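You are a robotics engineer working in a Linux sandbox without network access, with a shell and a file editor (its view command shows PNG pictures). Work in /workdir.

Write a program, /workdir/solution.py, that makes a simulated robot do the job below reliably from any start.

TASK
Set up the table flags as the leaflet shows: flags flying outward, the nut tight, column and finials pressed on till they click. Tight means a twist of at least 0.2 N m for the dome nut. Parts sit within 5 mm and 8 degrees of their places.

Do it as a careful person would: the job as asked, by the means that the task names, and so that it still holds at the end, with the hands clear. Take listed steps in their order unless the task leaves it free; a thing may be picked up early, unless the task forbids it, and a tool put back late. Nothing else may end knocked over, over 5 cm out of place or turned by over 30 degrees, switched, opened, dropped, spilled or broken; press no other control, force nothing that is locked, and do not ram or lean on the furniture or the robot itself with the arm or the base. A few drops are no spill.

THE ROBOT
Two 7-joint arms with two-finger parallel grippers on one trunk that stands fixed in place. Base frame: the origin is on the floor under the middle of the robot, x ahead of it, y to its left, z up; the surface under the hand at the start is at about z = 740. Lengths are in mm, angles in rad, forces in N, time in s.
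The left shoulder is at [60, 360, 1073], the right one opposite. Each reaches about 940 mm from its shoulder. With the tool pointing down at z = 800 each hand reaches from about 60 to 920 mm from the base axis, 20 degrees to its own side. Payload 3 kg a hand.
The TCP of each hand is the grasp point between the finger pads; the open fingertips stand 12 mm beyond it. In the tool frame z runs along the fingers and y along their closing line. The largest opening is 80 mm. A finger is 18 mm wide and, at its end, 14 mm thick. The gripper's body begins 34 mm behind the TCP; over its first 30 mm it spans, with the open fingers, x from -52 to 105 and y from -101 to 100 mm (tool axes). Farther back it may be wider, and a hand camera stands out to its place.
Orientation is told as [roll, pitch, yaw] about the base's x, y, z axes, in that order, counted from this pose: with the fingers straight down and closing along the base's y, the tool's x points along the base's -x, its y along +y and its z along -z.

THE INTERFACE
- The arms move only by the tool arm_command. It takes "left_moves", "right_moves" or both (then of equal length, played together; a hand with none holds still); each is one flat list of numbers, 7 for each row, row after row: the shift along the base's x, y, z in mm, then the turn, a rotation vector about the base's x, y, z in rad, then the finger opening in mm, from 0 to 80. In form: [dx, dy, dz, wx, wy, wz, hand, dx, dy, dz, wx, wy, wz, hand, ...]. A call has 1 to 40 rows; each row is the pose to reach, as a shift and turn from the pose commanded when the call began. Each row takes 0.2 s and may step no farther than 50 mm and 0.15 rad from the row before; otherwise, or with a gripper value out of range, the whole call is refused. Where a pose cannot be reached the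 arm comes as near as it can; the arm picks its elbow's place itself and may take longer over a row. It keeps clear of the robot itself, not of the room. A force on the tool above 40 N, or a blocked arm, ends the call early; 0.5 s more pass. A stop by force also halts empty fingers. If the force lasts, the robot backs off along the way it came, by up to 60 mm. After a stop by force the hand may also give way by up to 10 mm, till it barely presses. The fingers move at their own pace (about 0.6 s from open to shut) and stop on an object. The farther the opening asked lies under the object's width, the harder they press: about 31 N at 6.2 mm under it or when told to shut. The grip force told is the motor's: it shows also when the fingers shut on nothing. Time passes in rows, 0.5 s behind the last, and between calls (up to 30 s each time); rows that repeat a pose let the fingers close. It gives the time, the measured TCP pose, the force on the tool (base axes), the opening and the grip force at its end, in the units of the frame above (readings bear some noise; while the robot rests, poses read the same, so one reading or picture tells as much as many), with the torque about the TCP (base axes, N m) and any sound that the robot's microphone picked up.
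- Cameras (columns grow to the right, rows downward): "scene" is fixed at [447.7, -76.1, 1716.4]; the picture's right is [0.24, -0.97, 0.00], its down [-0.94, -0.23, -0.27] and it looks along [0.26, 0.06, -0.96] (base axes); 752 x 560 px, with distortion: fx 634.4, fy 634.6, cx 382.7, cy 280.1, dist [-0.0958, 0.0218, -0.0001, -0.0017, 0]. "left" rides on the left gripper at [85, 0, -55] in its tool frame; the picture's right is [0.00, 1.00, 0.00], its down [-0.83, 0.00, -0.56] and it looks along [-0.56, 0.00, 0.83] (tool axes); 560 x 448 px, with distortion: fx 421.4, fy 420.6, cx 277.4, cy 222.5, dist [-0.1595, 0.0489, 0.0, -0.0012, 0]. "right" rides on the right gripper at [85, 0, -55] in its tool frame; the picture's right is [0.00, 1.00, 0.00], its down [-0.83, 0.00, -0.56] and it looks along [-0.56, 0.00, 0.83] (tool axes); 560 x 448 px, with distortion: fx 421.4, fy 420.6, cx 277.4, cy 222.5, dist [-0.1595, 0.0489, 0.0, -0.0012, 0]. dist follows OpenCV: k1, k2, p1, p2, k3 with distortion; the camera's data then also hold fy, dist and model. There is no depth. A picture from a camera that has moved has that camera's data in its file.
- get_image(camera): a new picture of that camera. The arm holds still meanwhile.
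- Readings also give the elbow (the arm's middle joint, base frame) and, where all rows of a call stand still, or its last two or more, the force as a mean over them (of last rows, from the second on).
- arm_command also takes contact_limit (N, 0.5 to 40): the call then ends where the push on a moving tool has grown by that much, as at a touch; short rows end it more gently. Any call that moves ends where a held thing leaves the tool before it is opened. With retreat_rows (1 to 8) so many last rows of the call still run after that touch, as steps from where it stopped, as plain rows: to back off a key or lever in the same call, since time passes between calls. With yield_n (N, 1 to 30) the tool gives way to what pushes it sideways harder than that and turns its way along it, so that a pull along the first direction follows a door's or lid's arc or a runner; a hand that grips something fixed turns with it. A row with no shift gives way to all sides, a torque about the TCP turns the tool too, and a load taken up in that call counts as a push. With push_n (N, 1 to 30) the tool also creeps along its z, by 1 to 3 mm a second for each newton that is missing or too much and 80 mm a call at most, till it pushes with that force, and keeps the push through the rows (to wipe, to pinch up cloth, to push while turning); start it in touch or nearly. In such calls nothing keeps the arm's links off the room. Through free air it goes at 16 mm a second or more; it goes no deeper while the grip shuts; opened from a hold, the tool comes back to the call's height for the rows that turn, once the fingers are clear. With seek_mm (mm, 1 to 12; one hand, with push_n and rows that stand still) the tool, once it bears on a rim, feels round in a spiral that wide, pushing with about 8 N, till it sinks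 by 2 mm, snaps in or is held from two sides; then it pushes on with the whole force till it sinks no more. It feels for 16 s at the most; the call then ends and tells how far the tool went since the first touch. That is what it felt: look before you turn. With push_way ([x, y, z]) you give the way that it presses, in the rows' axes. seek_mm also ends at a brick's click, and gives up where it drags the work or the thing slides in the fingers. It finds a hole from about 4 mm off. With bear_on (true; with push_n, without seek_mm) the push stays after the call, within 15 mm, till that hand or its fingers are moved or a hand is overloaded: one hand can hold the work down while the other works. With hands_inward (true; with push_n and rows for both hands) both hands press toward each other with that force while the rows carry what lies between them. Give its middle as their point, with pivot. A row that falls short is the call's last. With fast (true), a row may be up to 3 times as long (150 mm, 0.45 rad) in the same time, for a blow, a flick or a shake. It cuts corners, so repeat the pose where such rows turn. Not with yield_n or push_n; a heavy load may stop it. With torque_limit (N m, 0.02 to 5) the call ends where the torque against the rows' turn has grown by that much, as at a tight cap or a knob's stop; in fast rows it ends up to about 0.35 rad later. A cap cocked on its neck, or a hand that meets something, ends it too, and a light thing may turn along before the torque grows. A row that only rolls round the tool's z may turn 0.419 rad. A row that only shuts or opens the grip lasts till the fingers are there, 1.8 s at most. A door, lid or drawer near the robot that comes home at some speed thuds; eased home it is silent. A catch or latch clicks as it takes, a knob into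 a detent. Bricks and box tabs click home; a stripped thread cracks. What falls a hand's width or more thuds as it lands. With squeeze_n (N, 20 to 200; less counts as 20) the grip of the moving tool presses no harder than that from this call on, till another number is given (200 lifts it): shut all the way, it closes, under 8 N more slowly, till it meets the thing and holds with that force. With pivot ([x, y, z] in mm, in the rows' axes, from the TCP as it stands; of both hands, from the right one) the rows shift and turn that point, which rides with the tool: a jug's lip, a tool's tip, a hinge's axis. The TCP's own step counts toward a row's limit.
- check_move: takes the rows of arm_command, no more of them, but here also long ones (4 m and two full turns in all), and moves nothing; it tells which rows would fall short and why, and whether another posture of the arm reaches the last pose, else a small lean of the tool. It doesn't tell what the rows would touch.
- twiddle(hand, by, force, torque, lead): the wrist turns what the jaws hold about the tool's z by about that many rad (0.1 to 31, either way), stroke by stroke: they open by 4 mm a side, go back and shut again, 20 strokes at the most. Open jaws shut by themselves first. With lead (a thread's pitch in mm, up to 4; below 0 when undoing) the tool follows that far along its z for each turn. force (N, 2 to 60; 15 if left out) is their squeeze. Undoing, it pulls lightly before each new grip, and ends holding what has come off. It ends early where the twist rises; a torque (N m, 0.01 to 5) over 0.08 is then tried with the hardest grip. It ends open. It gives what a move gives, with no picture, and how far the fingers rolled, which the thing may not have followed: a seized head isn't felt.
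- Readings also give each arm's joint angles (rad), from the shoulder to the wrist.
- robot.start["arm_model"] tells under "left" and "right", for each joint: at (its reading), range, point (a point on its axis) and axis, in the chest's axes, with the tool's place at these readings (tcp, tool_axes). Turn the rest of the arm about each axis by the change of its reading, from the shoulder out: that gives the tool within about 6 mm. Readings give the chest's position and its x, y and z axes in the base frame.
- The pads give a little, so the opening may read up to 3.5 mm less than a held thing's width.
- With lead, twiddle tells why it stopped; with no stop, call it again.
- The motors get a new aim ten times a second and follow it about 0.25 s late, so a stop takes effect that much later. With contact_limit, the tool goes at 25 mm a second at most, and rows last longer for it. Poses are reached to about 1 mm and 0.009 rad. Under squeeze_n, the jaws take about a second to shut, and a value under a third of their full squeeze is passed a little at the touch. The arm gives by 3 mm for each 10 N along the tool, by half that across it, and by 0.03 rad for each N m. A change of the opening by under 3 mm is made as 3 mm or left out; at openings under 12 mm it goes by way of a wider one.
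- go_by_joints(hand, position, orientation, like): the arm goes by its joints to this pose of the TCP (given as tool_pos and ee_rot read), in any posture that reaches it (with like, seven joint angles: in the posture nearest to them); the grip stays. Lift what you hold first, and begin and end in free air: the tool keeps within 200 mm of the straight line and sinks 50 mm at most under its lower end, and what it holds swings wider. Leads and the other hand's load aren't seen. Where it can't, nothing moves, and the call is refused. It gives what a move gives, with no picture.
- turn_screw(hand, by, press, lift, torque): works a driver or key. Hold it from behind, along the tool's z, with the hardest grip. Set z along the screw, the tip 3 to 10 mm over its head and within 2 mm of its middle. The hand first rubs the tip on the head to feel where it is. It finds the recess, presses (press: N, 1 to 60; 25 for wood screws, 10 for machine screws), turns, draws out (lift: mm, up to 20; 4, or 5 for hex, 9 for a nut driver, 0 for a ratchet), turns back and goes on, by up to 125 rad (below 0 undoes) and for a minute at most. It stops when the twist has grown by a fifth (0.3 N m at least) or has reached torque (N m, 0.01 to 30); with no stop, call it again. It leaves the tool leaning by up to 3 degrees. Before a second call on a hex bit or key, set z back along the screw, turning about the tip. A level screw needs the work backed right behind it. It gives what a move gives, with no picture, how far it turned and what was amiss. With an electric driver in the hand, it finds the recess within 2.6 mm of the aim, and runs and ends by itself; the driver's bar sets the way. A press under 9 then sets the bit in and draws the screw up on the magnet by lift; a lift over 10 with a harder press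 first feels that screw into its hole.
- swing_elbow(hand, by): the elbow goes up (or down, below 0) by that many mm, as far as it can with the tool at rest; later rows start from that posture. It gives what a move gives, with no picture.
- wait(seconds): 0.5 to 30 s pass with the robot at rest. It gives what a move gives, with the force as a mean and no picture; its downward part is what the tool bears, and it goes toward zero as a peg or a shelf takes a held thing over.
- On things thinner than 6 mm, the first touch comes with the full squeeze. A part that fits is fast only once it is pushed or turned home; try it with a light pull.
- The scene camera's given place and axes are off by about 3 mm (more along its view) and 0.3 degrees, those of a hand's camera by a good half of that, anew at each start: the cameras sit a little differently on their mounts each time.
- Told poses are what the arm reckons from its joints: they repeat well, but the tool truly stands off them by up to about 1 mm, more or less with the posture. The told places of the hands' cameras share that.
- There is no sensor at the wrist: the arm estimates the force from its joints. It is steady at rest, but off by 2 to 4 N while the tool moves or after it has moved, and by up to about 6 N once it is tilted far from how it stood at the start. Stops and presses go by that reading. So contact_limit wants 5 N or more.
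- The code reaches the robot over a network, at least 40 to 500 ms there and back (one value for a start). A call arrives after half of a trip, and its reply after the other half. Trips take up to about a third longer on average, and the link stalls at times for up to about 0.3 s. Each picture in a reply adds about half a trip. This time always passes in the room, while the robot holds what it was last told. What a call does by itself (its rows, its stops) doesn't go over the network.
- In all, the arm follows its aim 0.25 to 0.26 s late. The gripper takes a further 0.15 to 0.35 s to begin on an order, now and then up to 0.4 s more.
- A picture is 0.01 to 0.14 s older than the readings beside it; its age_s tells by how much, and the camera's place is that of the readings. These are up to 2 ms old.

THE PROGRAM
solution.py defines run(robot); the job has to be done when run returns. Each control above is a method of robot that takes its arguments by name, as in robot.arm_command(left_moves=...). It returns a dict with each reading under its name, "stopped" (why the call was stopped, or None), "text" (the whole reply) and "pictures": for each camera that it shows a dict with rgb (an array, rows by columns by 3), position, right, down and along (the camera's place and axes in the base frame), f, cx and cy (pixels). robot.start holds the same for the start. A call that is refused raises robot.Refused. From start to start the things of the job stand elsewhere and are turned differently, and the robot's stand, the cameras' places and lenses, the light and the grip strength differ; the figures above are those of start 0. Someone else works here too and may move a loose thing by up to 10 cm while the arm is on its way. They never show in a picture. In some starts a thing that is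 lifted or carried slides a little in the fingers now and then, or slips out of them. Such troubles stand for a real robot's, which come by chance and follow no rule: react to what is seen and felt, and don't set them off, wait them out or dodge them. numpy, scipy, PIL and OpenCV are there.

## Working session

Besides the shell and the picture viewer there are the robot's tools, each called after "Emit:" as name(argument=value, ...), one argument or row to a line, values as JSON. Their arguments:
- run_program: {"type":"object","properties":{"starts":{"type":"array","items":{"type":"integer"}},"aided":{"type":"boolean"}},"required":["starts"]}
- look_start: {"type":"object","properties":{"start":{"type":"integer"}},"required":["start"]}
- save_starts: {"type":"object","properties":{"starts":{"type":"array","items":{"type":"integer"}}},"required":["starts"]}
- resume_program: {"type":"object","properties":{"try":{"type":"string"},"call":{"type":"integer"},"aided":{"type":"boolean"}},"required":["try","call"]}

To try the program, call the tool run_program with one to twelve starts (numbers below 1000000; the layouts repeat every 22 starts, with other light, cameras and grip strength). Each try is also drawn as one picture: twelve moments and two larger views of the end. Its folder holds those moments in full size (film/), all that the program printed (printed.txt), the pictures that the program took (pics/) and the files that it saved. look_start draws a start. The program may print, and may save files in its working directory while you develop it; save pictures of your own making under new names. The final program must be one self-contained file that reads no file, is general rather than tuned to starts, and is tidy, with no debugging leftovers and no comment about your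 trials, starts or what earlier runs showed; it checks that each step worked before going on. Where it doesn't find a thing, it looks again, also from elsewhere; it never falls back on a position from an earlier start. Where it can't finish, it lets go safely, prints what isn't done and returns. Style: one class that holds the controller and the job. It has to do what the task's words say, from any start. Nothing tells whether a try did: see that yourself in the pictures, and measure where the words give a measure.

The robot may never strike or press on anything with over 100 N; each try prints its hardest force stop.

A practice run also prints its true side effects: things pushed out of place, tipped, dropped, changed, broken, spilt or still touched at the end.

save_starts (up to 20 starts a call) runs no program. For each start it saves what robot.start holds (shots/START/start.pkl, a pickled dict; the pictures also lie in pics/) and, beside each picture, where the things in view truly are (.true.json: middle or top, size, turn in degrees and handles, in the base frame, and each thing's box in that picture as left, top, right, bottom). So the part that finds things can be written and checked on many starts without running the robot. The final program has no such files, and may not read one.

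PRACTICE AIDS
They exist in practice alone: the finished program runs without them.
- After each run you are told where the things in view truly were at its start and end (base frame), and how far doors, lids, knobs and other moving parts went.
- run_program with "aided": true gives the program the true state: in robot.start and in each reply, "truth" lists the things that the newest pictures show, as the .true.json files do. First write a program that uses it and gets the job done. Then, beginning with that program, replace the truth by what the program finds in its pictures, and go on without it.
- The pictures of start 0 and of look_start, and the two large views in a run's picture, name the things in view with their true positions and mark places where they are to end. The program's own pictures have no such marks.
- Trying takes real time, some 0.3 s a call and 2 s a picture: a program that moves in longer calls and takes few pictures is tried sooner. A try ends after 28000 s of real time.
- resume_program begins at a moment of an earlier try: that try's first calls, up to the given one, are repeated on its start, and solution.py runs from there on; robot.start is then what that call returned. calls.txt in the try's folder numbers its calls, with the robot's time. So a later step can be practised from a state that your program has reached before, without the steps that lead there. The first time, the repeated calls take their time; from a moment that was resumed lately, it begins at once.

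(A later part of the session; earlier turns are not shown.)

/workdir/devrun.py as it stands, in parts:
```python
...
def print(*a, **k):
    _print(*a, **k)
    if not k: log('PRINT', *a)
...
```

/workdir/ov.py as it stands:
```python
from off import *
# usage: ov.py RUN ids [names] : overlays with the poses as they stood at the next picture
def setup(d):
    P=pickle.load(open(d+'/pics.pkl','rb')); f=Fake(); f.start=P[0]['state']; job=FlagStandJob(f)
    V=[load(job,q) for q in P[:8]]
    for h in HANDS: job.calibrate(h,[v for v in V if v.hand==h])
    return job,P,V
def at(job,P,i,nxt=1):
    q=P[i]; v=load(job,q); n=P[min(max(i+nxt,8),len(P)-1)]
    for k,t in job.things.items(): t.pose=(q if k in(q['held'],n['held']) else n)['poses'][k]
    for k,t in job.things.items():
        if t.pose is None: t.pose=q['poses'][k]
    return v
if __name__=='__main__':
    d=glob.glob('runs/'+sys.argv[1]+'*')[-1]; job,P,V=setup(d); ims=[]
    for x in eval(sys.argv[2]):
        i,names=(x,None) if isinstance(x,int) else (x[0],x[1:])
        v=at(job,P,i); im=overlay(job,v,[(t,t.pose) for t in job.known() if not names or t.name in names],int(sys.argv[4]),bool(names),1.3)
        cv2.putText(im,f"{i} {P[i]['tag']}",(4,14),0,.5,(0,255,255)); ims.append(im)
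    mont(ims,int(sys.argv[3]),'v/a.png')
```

```bash
cd /workdir && cat src/d_room.py; sed -n 275,410p src/g_job.py
```

```text
    # ------------------------------------------------------------ room and reach

    def known(self, but=()):
        return [t for t in self.things.values() if t.pose is not None and all(t is not other for other in but)]

    def obstacles(self, but=()):
        """Points on all known things, and on a fence before whatever stands to the left of the kit."""
        clouds = [carry(t.pose, t.points) for t in self.known(but)]
        edge = max([450] + [carry(t.pose, t.points)[:, 1].max() + 30 for t in self.known() if t.kind == "holder"])
        fence = np.r_[grid(x=(200, 20), z=(90, 15))[:, :3] + [820, edge, TABLE + 90],
                      grid(x=(200, 20), y=(80, 20))[:, :3] + [820, edge + 80, TABLE + 180]]
        return np.asfortranarray(np.concatenate([fence, *clouds] + ([self.giver.points] if self.giver else [])))

    def holding(self, thing):
        """The hand that holds the thing, or None."""
        return next((hand for hand in HANDS if self.held[hand] is thing), None)

    @staticmethod
    def hand_boxes(hand):
        return np.sort(HAND_BOXES * [1, SIDE[hand], 1], axis=1)

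    @staticmethod
    def finger_boxes(width):
        half = width / 2
        boxes = np.array([[[-9.5, half, -7], [9.5, half + 14, 12]], [[-12, half, -34], [12, half + 27, -7]]])
        return np.r_[boxes, np.sort(boxes * [1, -1, 1], axis=1)]

    @staticmethod
    def fingertips(width):
        """Points on the ends of the fingers, and on the way that they go as they shut."""
        points = np.array([(x, width / 2 + y, 12) for x, y in product((-9, 0, 9), (-7, -1, 5, 10))])
        return np.r_[points, points * [1, -1, 1]]

    @staticmethod
    def box_gaps(points, boxes):
        """How far each point is from the nearest of the boxes; below 0 inside."""
        out = np.array([np.maximum(boxes[:, :1, i] - points[:, i], points[:, i] - boxes[:, 1:, i]) for i in range(3)])
        return (np.sqrt(np.square(np.maximum(out, 0)).sum(0)) + np.minimum(out.max(0), 0)).min(0)

    def gaps_to(self, thing, points):
        return self.box_gaps(carry(inv(thing.pose), points), thing.boxes)

    def ground_gap(self, points, but=()):
        """How near the points come to the table, the base and the holders; below 0 inside."""
        slabs = [thing for thing in self.known(but) if thing.kind in ("base", "holder")]
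        return np.min([points[:, 2] - TABLE] + [self.gaps_to(slab, points) for slab in slabs])

    def least_gap(self, boxes, pose, points, most=30):
        """How near the points come to the boxes at this pose, or most if they stay farther off."""
        local = pose[:3, :3].T @ (points.T - pose[:3, 3:])
        near = ((local > boxes[:, 0].min(0)[:, None] - most) & (local < boxes[:, 1].max(0)[:, None] + most)).all(0)
        return self.box_gaps(local[:, near].T, boxes).min(initial=most)

    @staticmethod
    def attitude(hand, tool):
        """The tool's lean from straight down as a rotation vector, its yaw as the wrist counts it, and its bearing."""
        axis = np.array([tool[1, 2], -tool[0, 2], 0])
        lean = unit(axis) * np.degrees(np.arctan2(norm(axis), -tool[2, 2]))
        bearing = heading(tool[:3, 3] - SHOULDER[hand])
        middle = bearing - 45 * SIDE[hand]
        return lean, middle + wrap(heading(-(turn(*-lean) @ tool)[:, 0]) - middle), bearing

    def upright(self, hand, tool):
        """The pose without its lean."""
        return shift(*tool[:3, 3]) @ turn(z=self.attitude(hand, tool)[1]) @ DOWN

    def way(self, hand, start, goal):
        """The way between two poses as a function of its shares, with its length and its angle."""
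        (lean, yaw, _), (end_lean, end_yaw, _) = self.attitude(hand, start), self.attitude(hand, goal)
        span = np.r_[goal[:3, 3] - start[:3, 3], end_lean - lean]

        def at(share):
            return motion(np.r_[start[:3, 3], lean] + share * span) @ turn(z=yaw + share * (end_yaw - yaw)) @ DOWN
        return at, norm(span[:3]), norm(span[3:]) + abs(end_yaw - yaw)

    @staticmethod
    def posture(hand, tool, roll=None):
        """How the arm stands for a pose of the tool and an angle of the last joint.

        Plans go by the angle that puts the wrist straight between shoulder and tool.
        """
        axis, flange = tool[:3, 2], carry(tool, [0, 0, -WRIST_BACK]) - SHOULDER[hand]
        across = np.array([-flange[1], flange[0], 0]) @ tool[:3, :3] / np.hypot(*flange[:2])
        angle = np.arctan2(*across[:2]) if roll is None else -SIDE[hand] * np.radians(roll)
        ahead, hinge = np.array([[-np.cos(angle), np.sin(angle)], [np.sin(angle), np.cos(angle)]]) @ tool[:3, :2].T
        wrist = flange - WRIST_ASIDE * ahead
        stretch = norm(wrist)
        cosine = (FOREARM ** 2 + stretch ** 2 - UPPER_ARM ** 2) / (2 * FOREARM * stretch)
        splay = np.arccos(min(cosine, 1)) + np.radians(FOREARM_CRANK)
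        skew = np.arcsin(wrist @ hinge / stretch)
        bend = np.arctan2(wrist @ ahead, wrist @ axis) - np.arccos(min(np.cos(splay) / np.cos(skew), 1))
        return Record(wrist=wrist + SHOULDER[hand], forearm=np.cos(bend) * axis + np.sin(bend) * ahead,
                      inward=-SIDE[hand] * hinge, stretch=stretch, bend=np.degrees(bend), swing=abs(skew) / splay,
                      roll=wrap(45 - SIDE[hand] * np.degrees(angle)) - 45,
                      sideways=abs(np.degrees(np.arcsin(across[2]))))

    def linkage(self, hand, joints):
        """The tool's pose at these joint angles in rad, and how each joint shifts and turns it."""
        model = self.robot.start["arm_model"][hand]
        pose, points, axes = shift(*self.reading["chest position"]), [], []
        for point, axis, angle in zip(model["point"], model["axis"], np.degrees(joints - model["at"])):
            points.append(carry(pose, point))
            axes.append(pose[:3, :3] @ axis)
            pose = pose @ motion([*point, *np.multiply(angle, axis)]) @ inv(shift(*point))
        pose = pose @ np.r_[np.c_[np.transpose(model["tool_axes"]), model["tcp"]], SAME[3:]]
        return pose, np.c_[np.cross(axes, pose[:3, 3] - points), np.degrees(axes)].T

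    def strain(self, hand, tool, slack=0):
        """How awkward a pose is for the arm; infinite if it is out of reach."""
        arm = self.posture(hand, tool)
        if not (230 < arm.stretch < 717.5 + slack / 2 and arm.bend > -15 - slack and arm.swing < 0.6 + slack / 50
                and arm.sideways < min(10 + max(arm.bend, 0) / 2, 40) + slack):
            return np.inf
        _, yaw, bearing = self.attitude(hand, tool)
        if abs(yaw - bearing + 45 * SIDE[hand]) > 148 + slack:
            return np.inf
        return max(0, (arm.stretch - 650) / 12, (arm.stretch - 690) / 2.5) + abs(yaw - bearing) / 90 + arm.sideways / 15

    def clearance(self, hand, tool, width, points, load=None):
        """How near the arm comes to the points or the table; the load is a held thing's boxes and grip."""
        body = self.hand_boxes(hand)
        gaps = [self.least_gap(np.r_[body, self.finger_boxes(width)], tool, points),
                (body * tool[2, :3]).min(1).sum(1).min() + tool[2, 3] - TABLE]
        if load:
            gaps.append(self.least_gap(load[0], tool @ load[1], points))
        return min(*gaps, self.arm_gap(hand, tool, points))

    def arm_gap(self, hand, tool, points, roll=None):
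        """How near wrist and forearm come to the points."""
        arm = self.posture(hand, tool, roll)
        forearm = arm.wrist - np.outer(range(0, 250, 50), arm.forearm)
        balls = np.r_[carry(tool, WRIST_BALLS), forearm, forearm + 75 * arm.inward]
        near = ((points > balls.min(0) - 90) & (points < balls.max(0) + 90)).all(1)
        return (cdist(points[near], balls) - np.repeat([51, 62, 64], 5)).min(initial=30)

    def clear_share(self, hand, goal):
        """The share of the way to a pose that the arm can go before the posture it drifts into costs it room."""
        at, length, angle = self.way(hand, self.tool[hand], goal)
        joints, points = self.joints(hand), self.obstacles(self.held.values())
        steps = int(length / 10 + angle / 1.5) + 1
        for step in range(steps):
            tool = at((step + 1) / steps)
            pose, effect = self.linkage(hand, joints)
            joints += np.linalg.pinv(effect) @ np.r_[(tool - pose)[:3, 3], rotation_vector(tool @ inv(pose))]
            gap = self.arm_gap(hand, tool, points, np.degrees(joints[6]))
            if gap < 11 and gap < self.arm_gap(hand, tool, points) - 3:
                return max(step, 1) / steps
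        return np.inf

    def is_free(self, hand, start, goal, spare_at):
        """Whether the way between two poses is within reach and has room to spare."""
        at, length, angle = self.way(hand, start, goal)
        share = 1.0
        while share > 0:
            tool = at(share)
            spare = spare_at(tool) if self.strain(hand, tool, slack=10) < np.inf else -1
            if spare < 0:
                return False
            share -= (spare + 6) / (length + 2.2 * angle + 1)
        return True

    def detours(self, hand, trees, ceiling):
        """Poses to try on the way: first those above both ends, then ones near any pose reached so far."""
        ends = [tree[0][0] for tree in trees]
        for rise, end in product((0, 16, 60, 120, 200, 280, 360), ends):
            yield shift(z=min(rise, ceiling - end[2, 3])) @ end
        random = np.random.default_rng(0)
        for _ in range(1500 if ceiling > LOW else 150):
            tree = min(trees, key=len)
            pose = tree[-1 - int(len(tree) * random.random() ** 2)][-1]
            size = random.choice([8, 25, 70])
            lean, yaw, _ = self.attitude(hand, pose)
            place = pose[:3, 3] + size * (random.normal(size=3) + 0.6 * (UP + unit(SHOULDER[hand] - pose[:3, 3])))
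            if ceiling > LOW:
                lean = lean * (1 - size / 150) + size / 10 * random.normal(size=3) * [1, 1, 0]
            place[2] = np.clip(place[2], min(end[2, 3] for end in ends), ceiling)
            yield motion([*place, *lean]) @ turn(z=yaw + size / 3 * random.normal()) @ DOWN

    def route(self, hand, start, goal, width, points, load=None, ceiling=HIGH, inside=-np.inf):
        """The poses of a free way to the goal, or None.

        Away from its ends it keeps above the small parts, and so far inside the table's edges.
        """
        corners = np.array([[0, 0, 12.0]])
        if load:
            corners = carry(load[1], [corner for box in load[0] for corner in product(*box.T)])

        def measure(tool):
            return np.array([self.clearance(hand, tool, width, points, load), carry(tool, corners)[:, 2].min() - TABLE,
                             self.inland(tool[:3, 3]) if load else 0])

        def spare_at(tool):
            wanted = [had - [1.5, 4, 8] + [0.08 * norm((tool - end)[:3, 3]), 0.5 * norm((tool - end)[:2, 3]), 0]
                      for end, had in ends]
            return (measure(tool) - np.min([most, *wanted], 0)).min()

        def apart(pose, path):
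            return norm((pose - path[-1]) * [90, 90, 90, 1])

        most, least = ([14, 75, inside], BRUSH - 2) if ceiling > LOW else ([7, 4, inside], 6)
        ends = [(end, measure(end)) for end in (start, goal)]
        if ends[1][1][0] < least:
            return None
        if norm((goal - start)[:2, 3]) < 80:
            most[1] = min(had[1] for _, had in ends) - 4
        trees = [[start]], [[goal]]
        for pose in self.detours(hand, trees, ceiling):
            joined = []
            for tree in trees:
                path = min(tree, key=partial(apart, pose))
                if self.is_free(hand, path[-1], pose, spare_at):
                    tree.append(path + [pose])
                    joined.append(tree[-1])
            if len(joined) == 2:
                ahead, path = joined[0][1:] + joined[1][-2::-1], [start]
                while ahead:
                    skip = next(i for i in reversed(range(len(ahead)))
                                if i == 0 or self.is_free(hand, path[-1], ahead[i], spare_at))
                    path.append(ahead[skip])
                    ahead = ahead[skip + 1:]
                return path[1:]
        return None

    # --------------------------------------------------------------- choosing grips

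    @staticmethod
    def spins(thing):
        """The turns that leave the gripped part of a thing as it is."""
        if thing.kind == "base":
            return [SAME]
        return [turn(z=yaw) for yaw in np.arange(0, 360, 360 if thing.kind == "sign" else max(thing.period, 15))]

    def grasps(self, thing, rough=False):
        """The ways to hold a thing, each as a cost and the tool's pose in the thing's frame.

        Rough ones do for moving a thing about the table, but not for fitting it.
        """
        yaws = {"base": (0, 90, 180, 270), "flag": (-18, 18, 162, 198), "sign": (0, 180)}.get(thing.kind, (0,))
        spots = [(0, shift(*HANDLING[thing.kind].spot) @ turn(z=yaw), 0) for yaw in yaws]
        spots += [(cost, move @ spot, 0) for cost, move in OTHER_SPOTS.get(thing.kind, ()) for _, spot, _ in spots]
        if rough:
            spots += [(4 + spot[2, 3] / 20, spot @ turn(z=yaw), 7) for spot, yaws in TIP_SPOTS.get(thing.kind, ())
                      for yaw in yaws]
        floor = 18 if thing.kind == "base" else 0
        result = []
        for (cost, spot, corner), tilt in product(spots, np.arange(-50, 51, 2.5 if rough else 10)):
            grasp = spot @ turn(y=tilt) @ shift(corner * np.sin(np.radians(tilt)), 0, 5.5) @ DOWN
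            lowest = carry(grasp, [[9.5, 0, 12], [-9.5, 0, 12]])[:, 2].min()
            grasp = shift(z=max(0, floor + 1.5 - lowest)) @ grasp
            if self.least_gap(HAND_BOXES, grasp, thing.points) > 2:
                result.append((cost + abs(tilt) / 4, grasp))
        return sorted(result, key=first)

    @staticmethod
    def side_grasps(thing, rough=False):
        """The same for a thing that lies. Rough ones leave no room for the other hand, and may take it askew."""
        lying, result = LYING[thing.kind], []
        spots = [(0, spot) for spot in lying.spots]
        if rough:
            spots = []
            for spot, yaw in product(lying.spots, (0, 180)):
                middle = carry(inv(spot), thing.middle)[0]
                spots += [(5 * abs(x - middle) / thing.radius, spot @ shift(x) @ turn(z=yaw))
                          for x in (0, *lying.shifts)]
                spots += [(5 + abs(skew) % 90 / 6 + abs(aside) / 2,
                           spot @ shift(middle) @ turn(z=yaw + skew) @ shift(aside))
                          for skew in lying.skews for aside in ((0, -6, 6) if skew == 90 else [0])]
        most = 90 if thing.kind == "nut" else 50
        for (cost, spot), tilt in product(spots, range(-most, most + 1, 10) if rough else range(-20, 21, 5)):
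            corner = 9.5 * np.sin(np.radians(tilt))
            grasp = spot @ shift(-corner * rough, 0, abs(corner) - lying.reach) @ turn(y=tilt) @ shift(z=12) @ DOWN
            if rough or abs(corner) < 0.45 * lying.reach or abs(tilt) <= 10:
                result.append((cost + (1.5 if rough else 3) * abs(corner), grasp))
        return sorted(result, key=first)

    def rough_grasps(self, thing):
        """All ways to hold a thing for moving it about.

        One that lies propped up is also taken with the fingers partly levelled, so that both get at it.
        """
        result = (self.side_grasps if self.lies(thing) else self.grasps)(thing, rough=True)
        for cost, grasp in result * self.is_propped(thing):
            tool, opening = thing.pose @ grasp, self.opening_for(thing, grasp)
            roll = 0.4 * heading([-tool[2, 2], tool[2, 1]])
            tool = tool @ shift(z=12) @ turn(x=roll) @ shift(z=np.radians(abs(roll)) * (opening / 2 - 5) - 12)
            rise = max(0, 0.3 - self.ground_gap(carry(tool, self.fingertips(opening))))
            if rise < LYING[thing.kind].reach + 2.5:
                result.append((cost + 1 + roll ** 2 / 10 + rise ** 2 / 2, inv(thing.pose) @ shift(z=rise) @ tool))
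        return sorted(result, key=first)

    @staticmethod
    def lies(thing):
        return thing.kind in LYING and bool(thing.pose[2, 2] < 0.7)

    def is_propped(self, thing):
        """Whether a part that has flat sides lies on none of them."""
        return self.lies(thing) and thing.period > 1 and bool(np.abs(thing.pose[2, :3]).max() < 0.996)

    def opening_for(self, thing, grasp):
        if not self.lies(thing):
            return HANDLING[thing.kind].opening
        points = np.abs(carry(inv(grasp), thing.points))
        return min(round(2 * points[(points[:, 0] < 11) & (points[:, 1] < 41), 1].max(initial=0)) + 10, 80)

    def easiest(self, hand, thing, poses, grasp, points, lift, bound):
        """The cost and the pose that suit the arm best, if it holds the thing so there and lift mm above."""
        best = bound, None
        opening = self.opening_for(thing, grasp)
        tips = self.fingertips(opening)
        for pose in poses:
            tool = pose @ grasp
            strain = self.strain(hand, tool) if carry(tool, tips)[:, 2].min() > TABLE - 3 else np.inf
            if strain >= best[0]:
                continue
            squeeze = np.interp(self.ground_gap(carry(tool, tips), [thing]), (-3, 0), (15, 0), left=np.inf)
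            raised = shift(*lift * self.way_up(pose)) @ tool
            for at in (tool, raised, tool @ shift(z=-25), (tool + raised) / 2):
                strain = max(strain, self.strain(hand, at, slack=4))
                if strain + squeeze < best[0]:
                    gap = self.clearance(hand, at, opening, points)
                    squeeze = max(squeeze, np.interp(gap, (BRUSH, 4, 16), (24, 6, 0), left=np.inf))
                if strain + squeeze >= best[0]:
                    break
            else:
                balks = sum(norm((np.abs(tool) - np.abs(other)) * [25, 25, 25, 1]) < 10 for other in self.balked)
                balks += not self.giver and self.least_gap(self.finger_boxes(opening)[::2], tool, points) < 0
                best = min(best, (strain + squeeze + 20 * balks, pose), key=first)
        return best

    def drawn_back(self, hand, tool, thing, opening):
        """The pose behind that of the tool at a thing, as far back as there is room."""
        points = self.obstacles([thing])
        return max((tool @ shift(z=-back) for back in (45, 35, 25)),
                   key=lambda pose: min(10, self.clearance(hand, pose, opening, points)))

    def plan(self, thing, targets, hands=HANDS, lift=20, grasps=None, ignore=()):
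        """The best hand and grip to take a thing from where it is to one of the targets, or None."""
        best = Record(cost=np.inf)
        giver, here = self.giver, self.obstacles([thing])
        with self.imagining():
            self.giver = None
            there = self.obstacles([thing, *ignore])
        sources = [thing.pose @ spin for spin in self.spins(thing)]
        targets = [target @ spin for target in targets for spin in self.spins(thing)]
        if giver:
            hands = [OTHER[giver.hand]]
        elif self.holding(thing):
            hands, grasps = [self.holding(thing)], [(0, inv(thing.grip))]
        for (cost, grasp), hand in product(grasps or self.grasps(thing), hands):
            if cost >= best.cost:
                break
            taking, source = (0, thing.pose) if self.held[hand] is thing else \
                self.easiest(hand, thing, sources, grasp, here, self.lift_out(thing), best.cost - cost)
            if source is None:
                continue
            putting, target = self.easiest(hand, thing, targets, grasp, there, lift, best.cost - cost - taking)
            if target is not None:
                best = Record(cost=cost + taking + putting, hand=hand, grasp=grasp, source=source, target=target)
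        return best if best.cost < np.inf else None

    @staticmethod
    def way_up(pose):
        """The direction in which a thing is lifted."""
        return pose[:3, 2] if pose[2, 2] > 0.95 else UP

    @staticmethod
    def lift_out(thing):
        """How far a thing has to be raised to be free of what it stands in."""
        return {"pole": 36, "flag": 46, "sign": 22, "base": 9}.get(thing.kind, 12)
        for tried, (cost, site) in enumerate(sites):
            if tried >= (30 if awkward else 10) and best[1] is not None:
                break
            self.site = site
            cost += self.rehearse(site)
            for thing in awkward:
                if cost < best[0]:
                    cost += min(self.fetching_cost(thing), *self.fetching_costs_later(thing), 60)
            best = min(best, (cost, site), key=first)
        if best[1] is None:
            raise Mishap("there is no room for the stand")
        return best[1]

    def base_way(self, site, but=()):
        """A plan to carry the base low over the table to a site and the room it sweeps, or None."""
        base = self.things["base"]
        with self.imagining():
            for thing in but:
                thing.pose = None
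            plans = [self.plan(base, [site], [hand], grasps=[grasp]) for hand in HANDS for grasp in self.grasps(base)]
            for plan in sorted(filter(None, plans), key=lambda plan: plan.cost)[:4]:
                start, goal = (shift(z=self.lift_out(base)) @ pose @ plan.grasp for pose in (base.pose, site))
                load = base.boxes, inv(plan.grasp)
                path = self.route(plan.hand, start, goal, 10, self.obstacles([base]), load, LOW)
                if path:
                    ways = [self.way(plan.hand, a, b)[0] for a, b in zip([start] + path, path)]
                    plan.swept = np.concatenate([carry(at(share) @ inv(plan.grasp), base.points[::3])
                                                 for at in ways for share in np.linspace(0, 1, 12)])
                    return plan
        return None

    def place_base(self):
        """Takes the base one stage nearer to its site, or a small part out of its way."""
        base, small = self.things["base"], self.small_parts()
        turned = turn(z=heading(base.pose[:, 0]))
        stops = [shift(x, self.site[1, 3], TABLE) @ turned for x in (710, 670, 630) if x < base.pose[0, 3] - 20]
        for stop in [self.site, *stops]:
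            plan = self.base_way(stop)
            if plan:
                self.pick(base, plan)
                self.put_down(plan.hand, base, stop, LOW)
                return
            plan = self.base_way(stop, small)
            if plan:
                nearest = min(small, key=lambda t: cdist(carry(t.pose, t.points[::9])[:, :2], plan.swept[:, :2]).min())
                self.set_aside(nearest, [plan.swept, carry(self.site, base.points)])
                return
        raise Mishap("the base cannot be moved")

    def plan_room(self, thing, bound):
        """A plan to carry the stand to where a part can be fetched at a cost under the bound, or None."""
        base = self.things["base"]
        if not self.things["column"].fitted or base.moves > 4:
            return None
        stand = self.riders(base)
        if carry(thing.pose, thing.points)[:, 2].min() > TABLE + 15:
            stand.append(thing)
        others, own = self.obstacles(stand), np.concatenate([carry(t.pose, t.points) for t in stand])
        handle = base.pose @ STAND_HANDLE
        own = own[own[:, 2] > handle[2, 3] + 7]

        def room(move):
            return min(self.least_gap(t.boxes, move @ t.pose, others) for t in stand)

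        def effort(hand, tool, moves):
            efforts = []
            for move, height in product(moves, range(0, 240, 40)):
                raised = move @ shift(z=height) @ tool
                gap = self.clearance(hand, raised, NUT_OPENING, np.r_[others, carry(move, own)])
                efforts.append(self.strain(hand, raised) + np.interp(gap, (1, 10), (20, 0), left=np.inf))
            return max(efforts)

        grips = [(hand, handle @ turn(z=yaw) @ DOWN) for hand, yaw in product(HANDS, range(0, 360, 5))]
        grips = [grip for grip in grips if effort(*grip, [SAME]) < np.inf]
        best, least = Record(cost=np.inf), min(room(SAME) - 1, 5)
        for six in sorted(grid(x=(120, 30), y=(90, 30), rz=(60, 15)), key=norm)[1:]:
            cost, moves = norm(six) / 8, handle @ motion(np.linspace(six, 0, 10)) @ inv(handle)
            if cost > best.cost - 20 or not grips:
                break
            if self.inland(carry(moves[0] @ base.pose, base.points)).min() < 0 or any(room(m) < least for m in moves):
                continue
            with self.imagining():
                for part in stand:
                    part.pose = moves[0] @ part.pose
                fetching = self.fetching_cost(thing)
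                cost += fetching if fetching < bound else np.inf
                if cost < best.cost:
                    carrying, hand, tool = min([(effort(*grip, moves[::3]), *grip) for grip in grips], key=first)
                    cost += carrying + min(self.rehearse(base.pose), 80) / 2
                if cost < best.cost:
                    best = Record(cost=cost, hand=hand, grasp=inv(base.pose) @ moves[0] @ tool, target=base.pose)
        return best if best.cost < np.inf else None

    def move_stand(self, plan):
        """Carries the stand by the top of its column, as planned."""
        base, hand, clear = self.things["base"], plan.hand, shift(z=210)
        base.moves += 1
        self.travel(hand, clear @ base.pose @ plan.grasp, opening=NUT_OPENING)
        self.align_arm(hand)
        try:
            for height in (110, 30, 0):
                if not self.refresh(base, [self.photograph(hand)]) \
                        or self.feel(hand, shift(z=height) @ base.pose @ plan.grasp, 7, 4):
                    raise Mishap("the hand does not get down to the column")
            self.set_fingers(hand, 0)
            self.held[hand], base.grip = base, inv(self.tool[hand]) @ base.pose
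            for pose in (base.pose, plan.target):
                if self.feel(hand, shift(z=self.lift_out(base)) @ pose @ inv(base.grip), 20, 3):
                    break
            self.feel(hand, shift(z=-17) @ self.tool[hand], 12, 1.5)
            self.ease_off(hand, UP, 0)
        finally:
            self.let_go(hand, NUT_OPENING, clear @ self.tool[hand])
        self.survey()

    def fetching_cost(self, thing):
        """How hard it is to get hold of a part where it is now."""
        best, points = np.inf, self.obstacles([thing])
        sources = [thing.pose @ spin for spin in self.spins(thing)]
        for (cost, grasp), hand in product(self.rough_grasps(thing), HANDS):
            best = cost + self.easiest(hand, thing, sources, grasp, points, self.lift_out(thing), best - cost)[0]
        return best

    def fetching_costs_later(self, thing):
        """How hard that will be before each of the steps to come, up to the part's own."""
        costs = []
        for steps in range(sum(t.fitted for t in self.known()), STEPS.index(thing.name) + 1):
            with self.imagining(steps):
                costs.append(self.fetching_cost(thing))
        return costs

    def awkward_part(self):
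        """A small part that would be hard to get at in its turn and is best fetched now, or None."""
        for thing in sorted(self.small_parts(), key=lambda t: STEPS.index(t.name)):
            with self.imagining(STEPS.index(thing.name)):
                plan = self.plan_fitting(thing)
```

```bash
cd /workdir && echo "out of reach in runs >=036:"; for f in runs/0{36,37,38,39,4?,5?}_*/log.txt; do n=$(grep -c "out of reach" $f); [ $n -gt 0 ] && { echo "$f $n"; grep -A1 "out of reach" $f | cut -c1-230 | head -4; }; done 2>/dev/null | head -70; echo; echo "fingers after slip:"; grep -h -A3 "PRINT the .* slipped out" runs/0*/log.txt | grep "set_fingers(.*, 16)" | sed -E 's/.*\] (-?[0-9.]+) ([0-9.]+) ([0-9.]+) \[.*/\2/' | sort -n | awk '{printf "%s ", $1}'; echo; grep -h -B3 "PRINT the .* slipped out" runs/0*/log.txt | grep -c "left the tool"; grep -h "PRINT the .* slipped out" runs/0*/log.txt | wc -l
```

```text
out of reach in runs >=036:
runs/038_start203/log.txt 1
   ! 42 ['left hand out of reach, approached as far as the arm can: row 4 (row 4: the arm is stretched; short by 9.0 mm and 0.035 rad)']
PRINT the left arm fell short
runs/046_start114/log.txt 1
   ! 303 ['left hand out of reach, approached as far as the arm can: row 7 (row 7: the arm is stretched; short by 3.0 mm and 0.0 rad)']
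    [302 p63 t860] feel(left, [646.4 175.7 859.8]/-174, 10, 5) -> False  [1.7, 0.7, -2.1] 0.1 16.0 0.1 [632.6 177.5 850.6]
runs/046_start116/log.txt 1
   ! 124 ['left hand out of reach, approached as far as the arm can: row 5 (row 5: the arm is stretched; short by 5.0 mm and 0.0 rad)']
    [123 p23 t255] feel(left, [634.3  46.5 862.4]/-177, 10, 5) -> False  [-1.0, -1.3, -0.3] -0.09 15.9 0.0 [612.6  48.  844.4]
runs/046_start123/log.txt 1
   ! 231 ['left hand out of reach, approached as far as the arm can: row 4 (row 4: the arm is stretched; short by 5.0 mm and 0.0 rad)']
    [230 p43 t573] feel(left, [651.2 323.5 873.6]/171, 10, 5) -> False  [0.6, -1.8, -0.3] 0.24 16.0 0.2 [621.9 320.9 862.2]
runs/054_start231/log.txt 1
   ! 272 ['left hand out of reach, approached as far as the arm can: row 4 (row 4: the arm is stretched; short by 8.0 mm and 0.0 rad)']
PRINT the left arm fell short
runs/054_start241/log.txt 6
   ! 429 ['right hand out of reach, approached as far as the arm can: row 16 (row 16: the arm is stretched; short by 4.0 mm and 0.052 rad)']
    [428 p76 t1088] feel(right, [ 702.7  -71.2 1092.8]/-112, 9) -> False  [-0.6, -0.3, -0.6] 0.23 10.5 38.1 [ 692.8  -69.1 1090. ]
   ! 430 ['right hand out of reach, approached as far as the arm can: row 2 (row 2: the arm is stretched; short by 5.0 mm and 0.052 rad)']
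    [429 p76 t1096] feel(right, [ 702.7  -70.5 1089.9]/-112, 9) -> False  [-1.8, -1.5, 0.9] 0.22 10.5 38.6 [ 692.7  -70.9 1089.7]

fingers after slip:
15.6 15.8 15.8 15.8 15.8 15.9 15.9 15.9 15.9 15.9 15.9 15.9 15.9 15.9 15.9 15.9 15.9 15.9 15.9 15.9 15.9 15.9 16.0 16.0 16.0 16.0 16.0 16.0 16.0 16.0 16.0 16.0 16.0 16.0 16.0 16.0 16.0 16.0 16.0 16.0 16.0 16.0 16.0 16.0 16.0 16.0 16.0 16.0 16.0 16.0 16.0 16.0 16.0 16.0 16.0 16.0 16.0 16.0 16.0 16.0 16.0 16.0 16.0 16.0 16.0 16.0 16.0 16.0 16.0 16.0 16.0 16.0 16.0 16.0 16.0 16.0 16.0 16.0 16.0 16.0 16.0 16.0 16.0 16.0 16.0 16.0 16.0 16.0 16.0 16.0 16.0 16.0 16.0 16.0 16.0 16.0 16.0 16.0 16.1 16.1 16.1 16.1 16.1 16.1 16.1 16.1 16.1 16.1 16.1 16.1 16.1 16.1 16.1 16.1 16.1 16.1 16.4 44.2 
53
179
```

```bash
cd /workdir && grep -H "refit_grip.*-> True" runs/0{3[6-9],4?,5?}_*/log.txt | sed -E 's/runs\/([0-9]+_start[0-9]+)\/log.txt: *\[[0-9]+ (p[0-9]+) t[0-9]+\] refit_grip\(([a-z]+), ([a-z ]+), \[([a-z,]+)\]\) -> True ([0-9.]+s)? *[a-z ]*(s=[0-9.]+ err \[[^]]*\] [-0-9.]+)?.*/\1 \2 \4 \5 \7/' | cut -c1-120; cat devlib.py
```

```text
038_start112 p117 sign rec 
038_start126 p88 left finial rec 
038_start203 p19 column rec 
042_start116 p58 right flag rec 
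042_start119 p71 right flag rec 
042_start210 p22 column rec 
042_start210 p169 left finial rec 
044_start113 p64 column rec 
044_start113 p99 column rec 
044_start113 p106 column rec 
044_start113 p169 column rec 
044_start114 p72 right flag rec 
045_start115 p81 right flag rec 
045_start118 p112 left flag rec 
045_start125 p78 left flag rec 
045_start127 p75 right flag rec 
045_start210 p76 nut rec 
045_start210 p163 nut rec 
046_start123 p29 column rec 
046_start123 p36 yoke rec 
048_start227 p27 yoke rec 
048_start227 p60 right flag rec 
051_start13 p51 yoke rec 
051_start13 p175 sign rec 
051_start19 p77 right flag rec 
051_start7 p49 column rec 
054_start222 p60 nut rec 
054_start228 p146 right flag rec 
054_start229 p42 column rec,rec 
054_start229 p44 column rec 
054_start237 p17 column rec 
054_start237 p113 sign rec 
054_start241 p75 right flag rec 
054_start241 p76 right flag rec 
# development only: true poses from the aids
def true_poses(truth):
    out = {}
    names = {'flag stand base': ('base', (0, 0, 16)), 'two socket yoke': ('yoke', (0, 0, 20.3)), 'flag pole': ('pole', (0, 0, 95)),
             'blue flag': ('left flag', (55, 0, 37.5)), 'red flag': ('right flag', (55, 0, 37.5)), 'welcome sign': ('sign', (0, 0, 18)),
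             'square column': ('column', (0, 0, 33)), 'dome nut': ('nut', (0, 0, 10)), 'spear finial': ('finial', (0, 0, 15.3)),
             'flag holder': ('holder', (0, 0, 23.3))}
    seen = set()
    for t in truth or []:
        if t['name'] in names and (t['name'], tuple(t['centre'])) not in seen:
            seen.add((t['name'], tuple(t['centre'])))
            n, c = names[t['name']]
            out.setdefault(n, []).append(shift(*t['centre']) @ turn(z=t['yaw']) @ inv(shift(*c)))
    return out
def true_of(tp, name, near=None):
    c = tp.get(name) or tp.get(name.split()[-1]) or []
    if not c: return None
    if near is not None: return min(c, key=lambda p: norm(p[:3, 3] - near[:3, 3]))
    return max(c, key=lambda p: p[1, 3] * SIDE.get(name.split()[0], 1))
CENTRES = dict(base=(0,0,16), yoke=(0,0,20.3), pole=(0,0,95), flag=(55,0,37.5), sign=(0,0,18), column=(0,0,33), nut=(0,0,10), finial=(0,0,15.3), holder=(0,0,23.3))
```

```bash
cd /workdir && export OMP_NUM_THREADS=1 OPENBLAS_NUM_THREADS=1 MALLOC_TRIM_THRESHOLD_=1000000000 MALLOC_MMAP_THRESHOLD_=1000000000 && cat > y1.py <<'E'
from ov import *
import re
# collect held-thing pictures from runs with slides
out=[]
for f in sorted(glob.glob('runs/0[345]*/log.txt')):
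    if int(f[5:8])<36: continue
    txt=open(f).read(); ids=[int(m) for m in re.findall(r' p(\d+) t\d+\] refit_grip\([^)]*\) -> True',txt)]
    if not ids: continue
    d=f[:-8]
    try: job,P,V=setup(d)
    except Exception as e: print(d,'skip',repr(e)); continue
    allids=sorted({int(m)-1 for m in re.findall(r' p(\d+) t\d+\] refit_grip',txt)})
    for i in allids:
        if not any(-2<=i-(j-1)<=3 for j in ids): continue
        q=P[i]; out.append(dict(d=d,i=i,q=q,mount=dict(job.mount),tc=dict(job.table_colour),start=P[0]['state'],slid=i+1 in ids))
    print(d,len(out),flush=True)
pickle.dump(out,open('held_cases.pkl','wb'))
E
time python y1.py; grep -n "flag" src/b_shapes.py
```

```text
runs/038_start112 3
runs/038_start126 6
runs/038_start203 10
runs/042_start116 13
runs/042_start119 16
runs/042_start210 23
runs/044_start113 40
runs/044_start114 43
runs/045_start115 46
runs/045_start118 49
runs/045_start125 52
runs/045_start127 55
runs/045_start210 60
runs/046_start123 66
runs/048_start227 73
runs/051_start13 78
runs/051_start19 81
runs/051_start7 83
runs/054_start222 85
runs/054_start228 88
runs/054_start229 92
runs/054_start237 97
runs/054_start241 100
81:            shapes[hand + " flag"] = [lathe([(0, 6), (75, 6)], colour=colour),
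real	0m20.423s
user	0m17.675s
sys	0m2.049s
```

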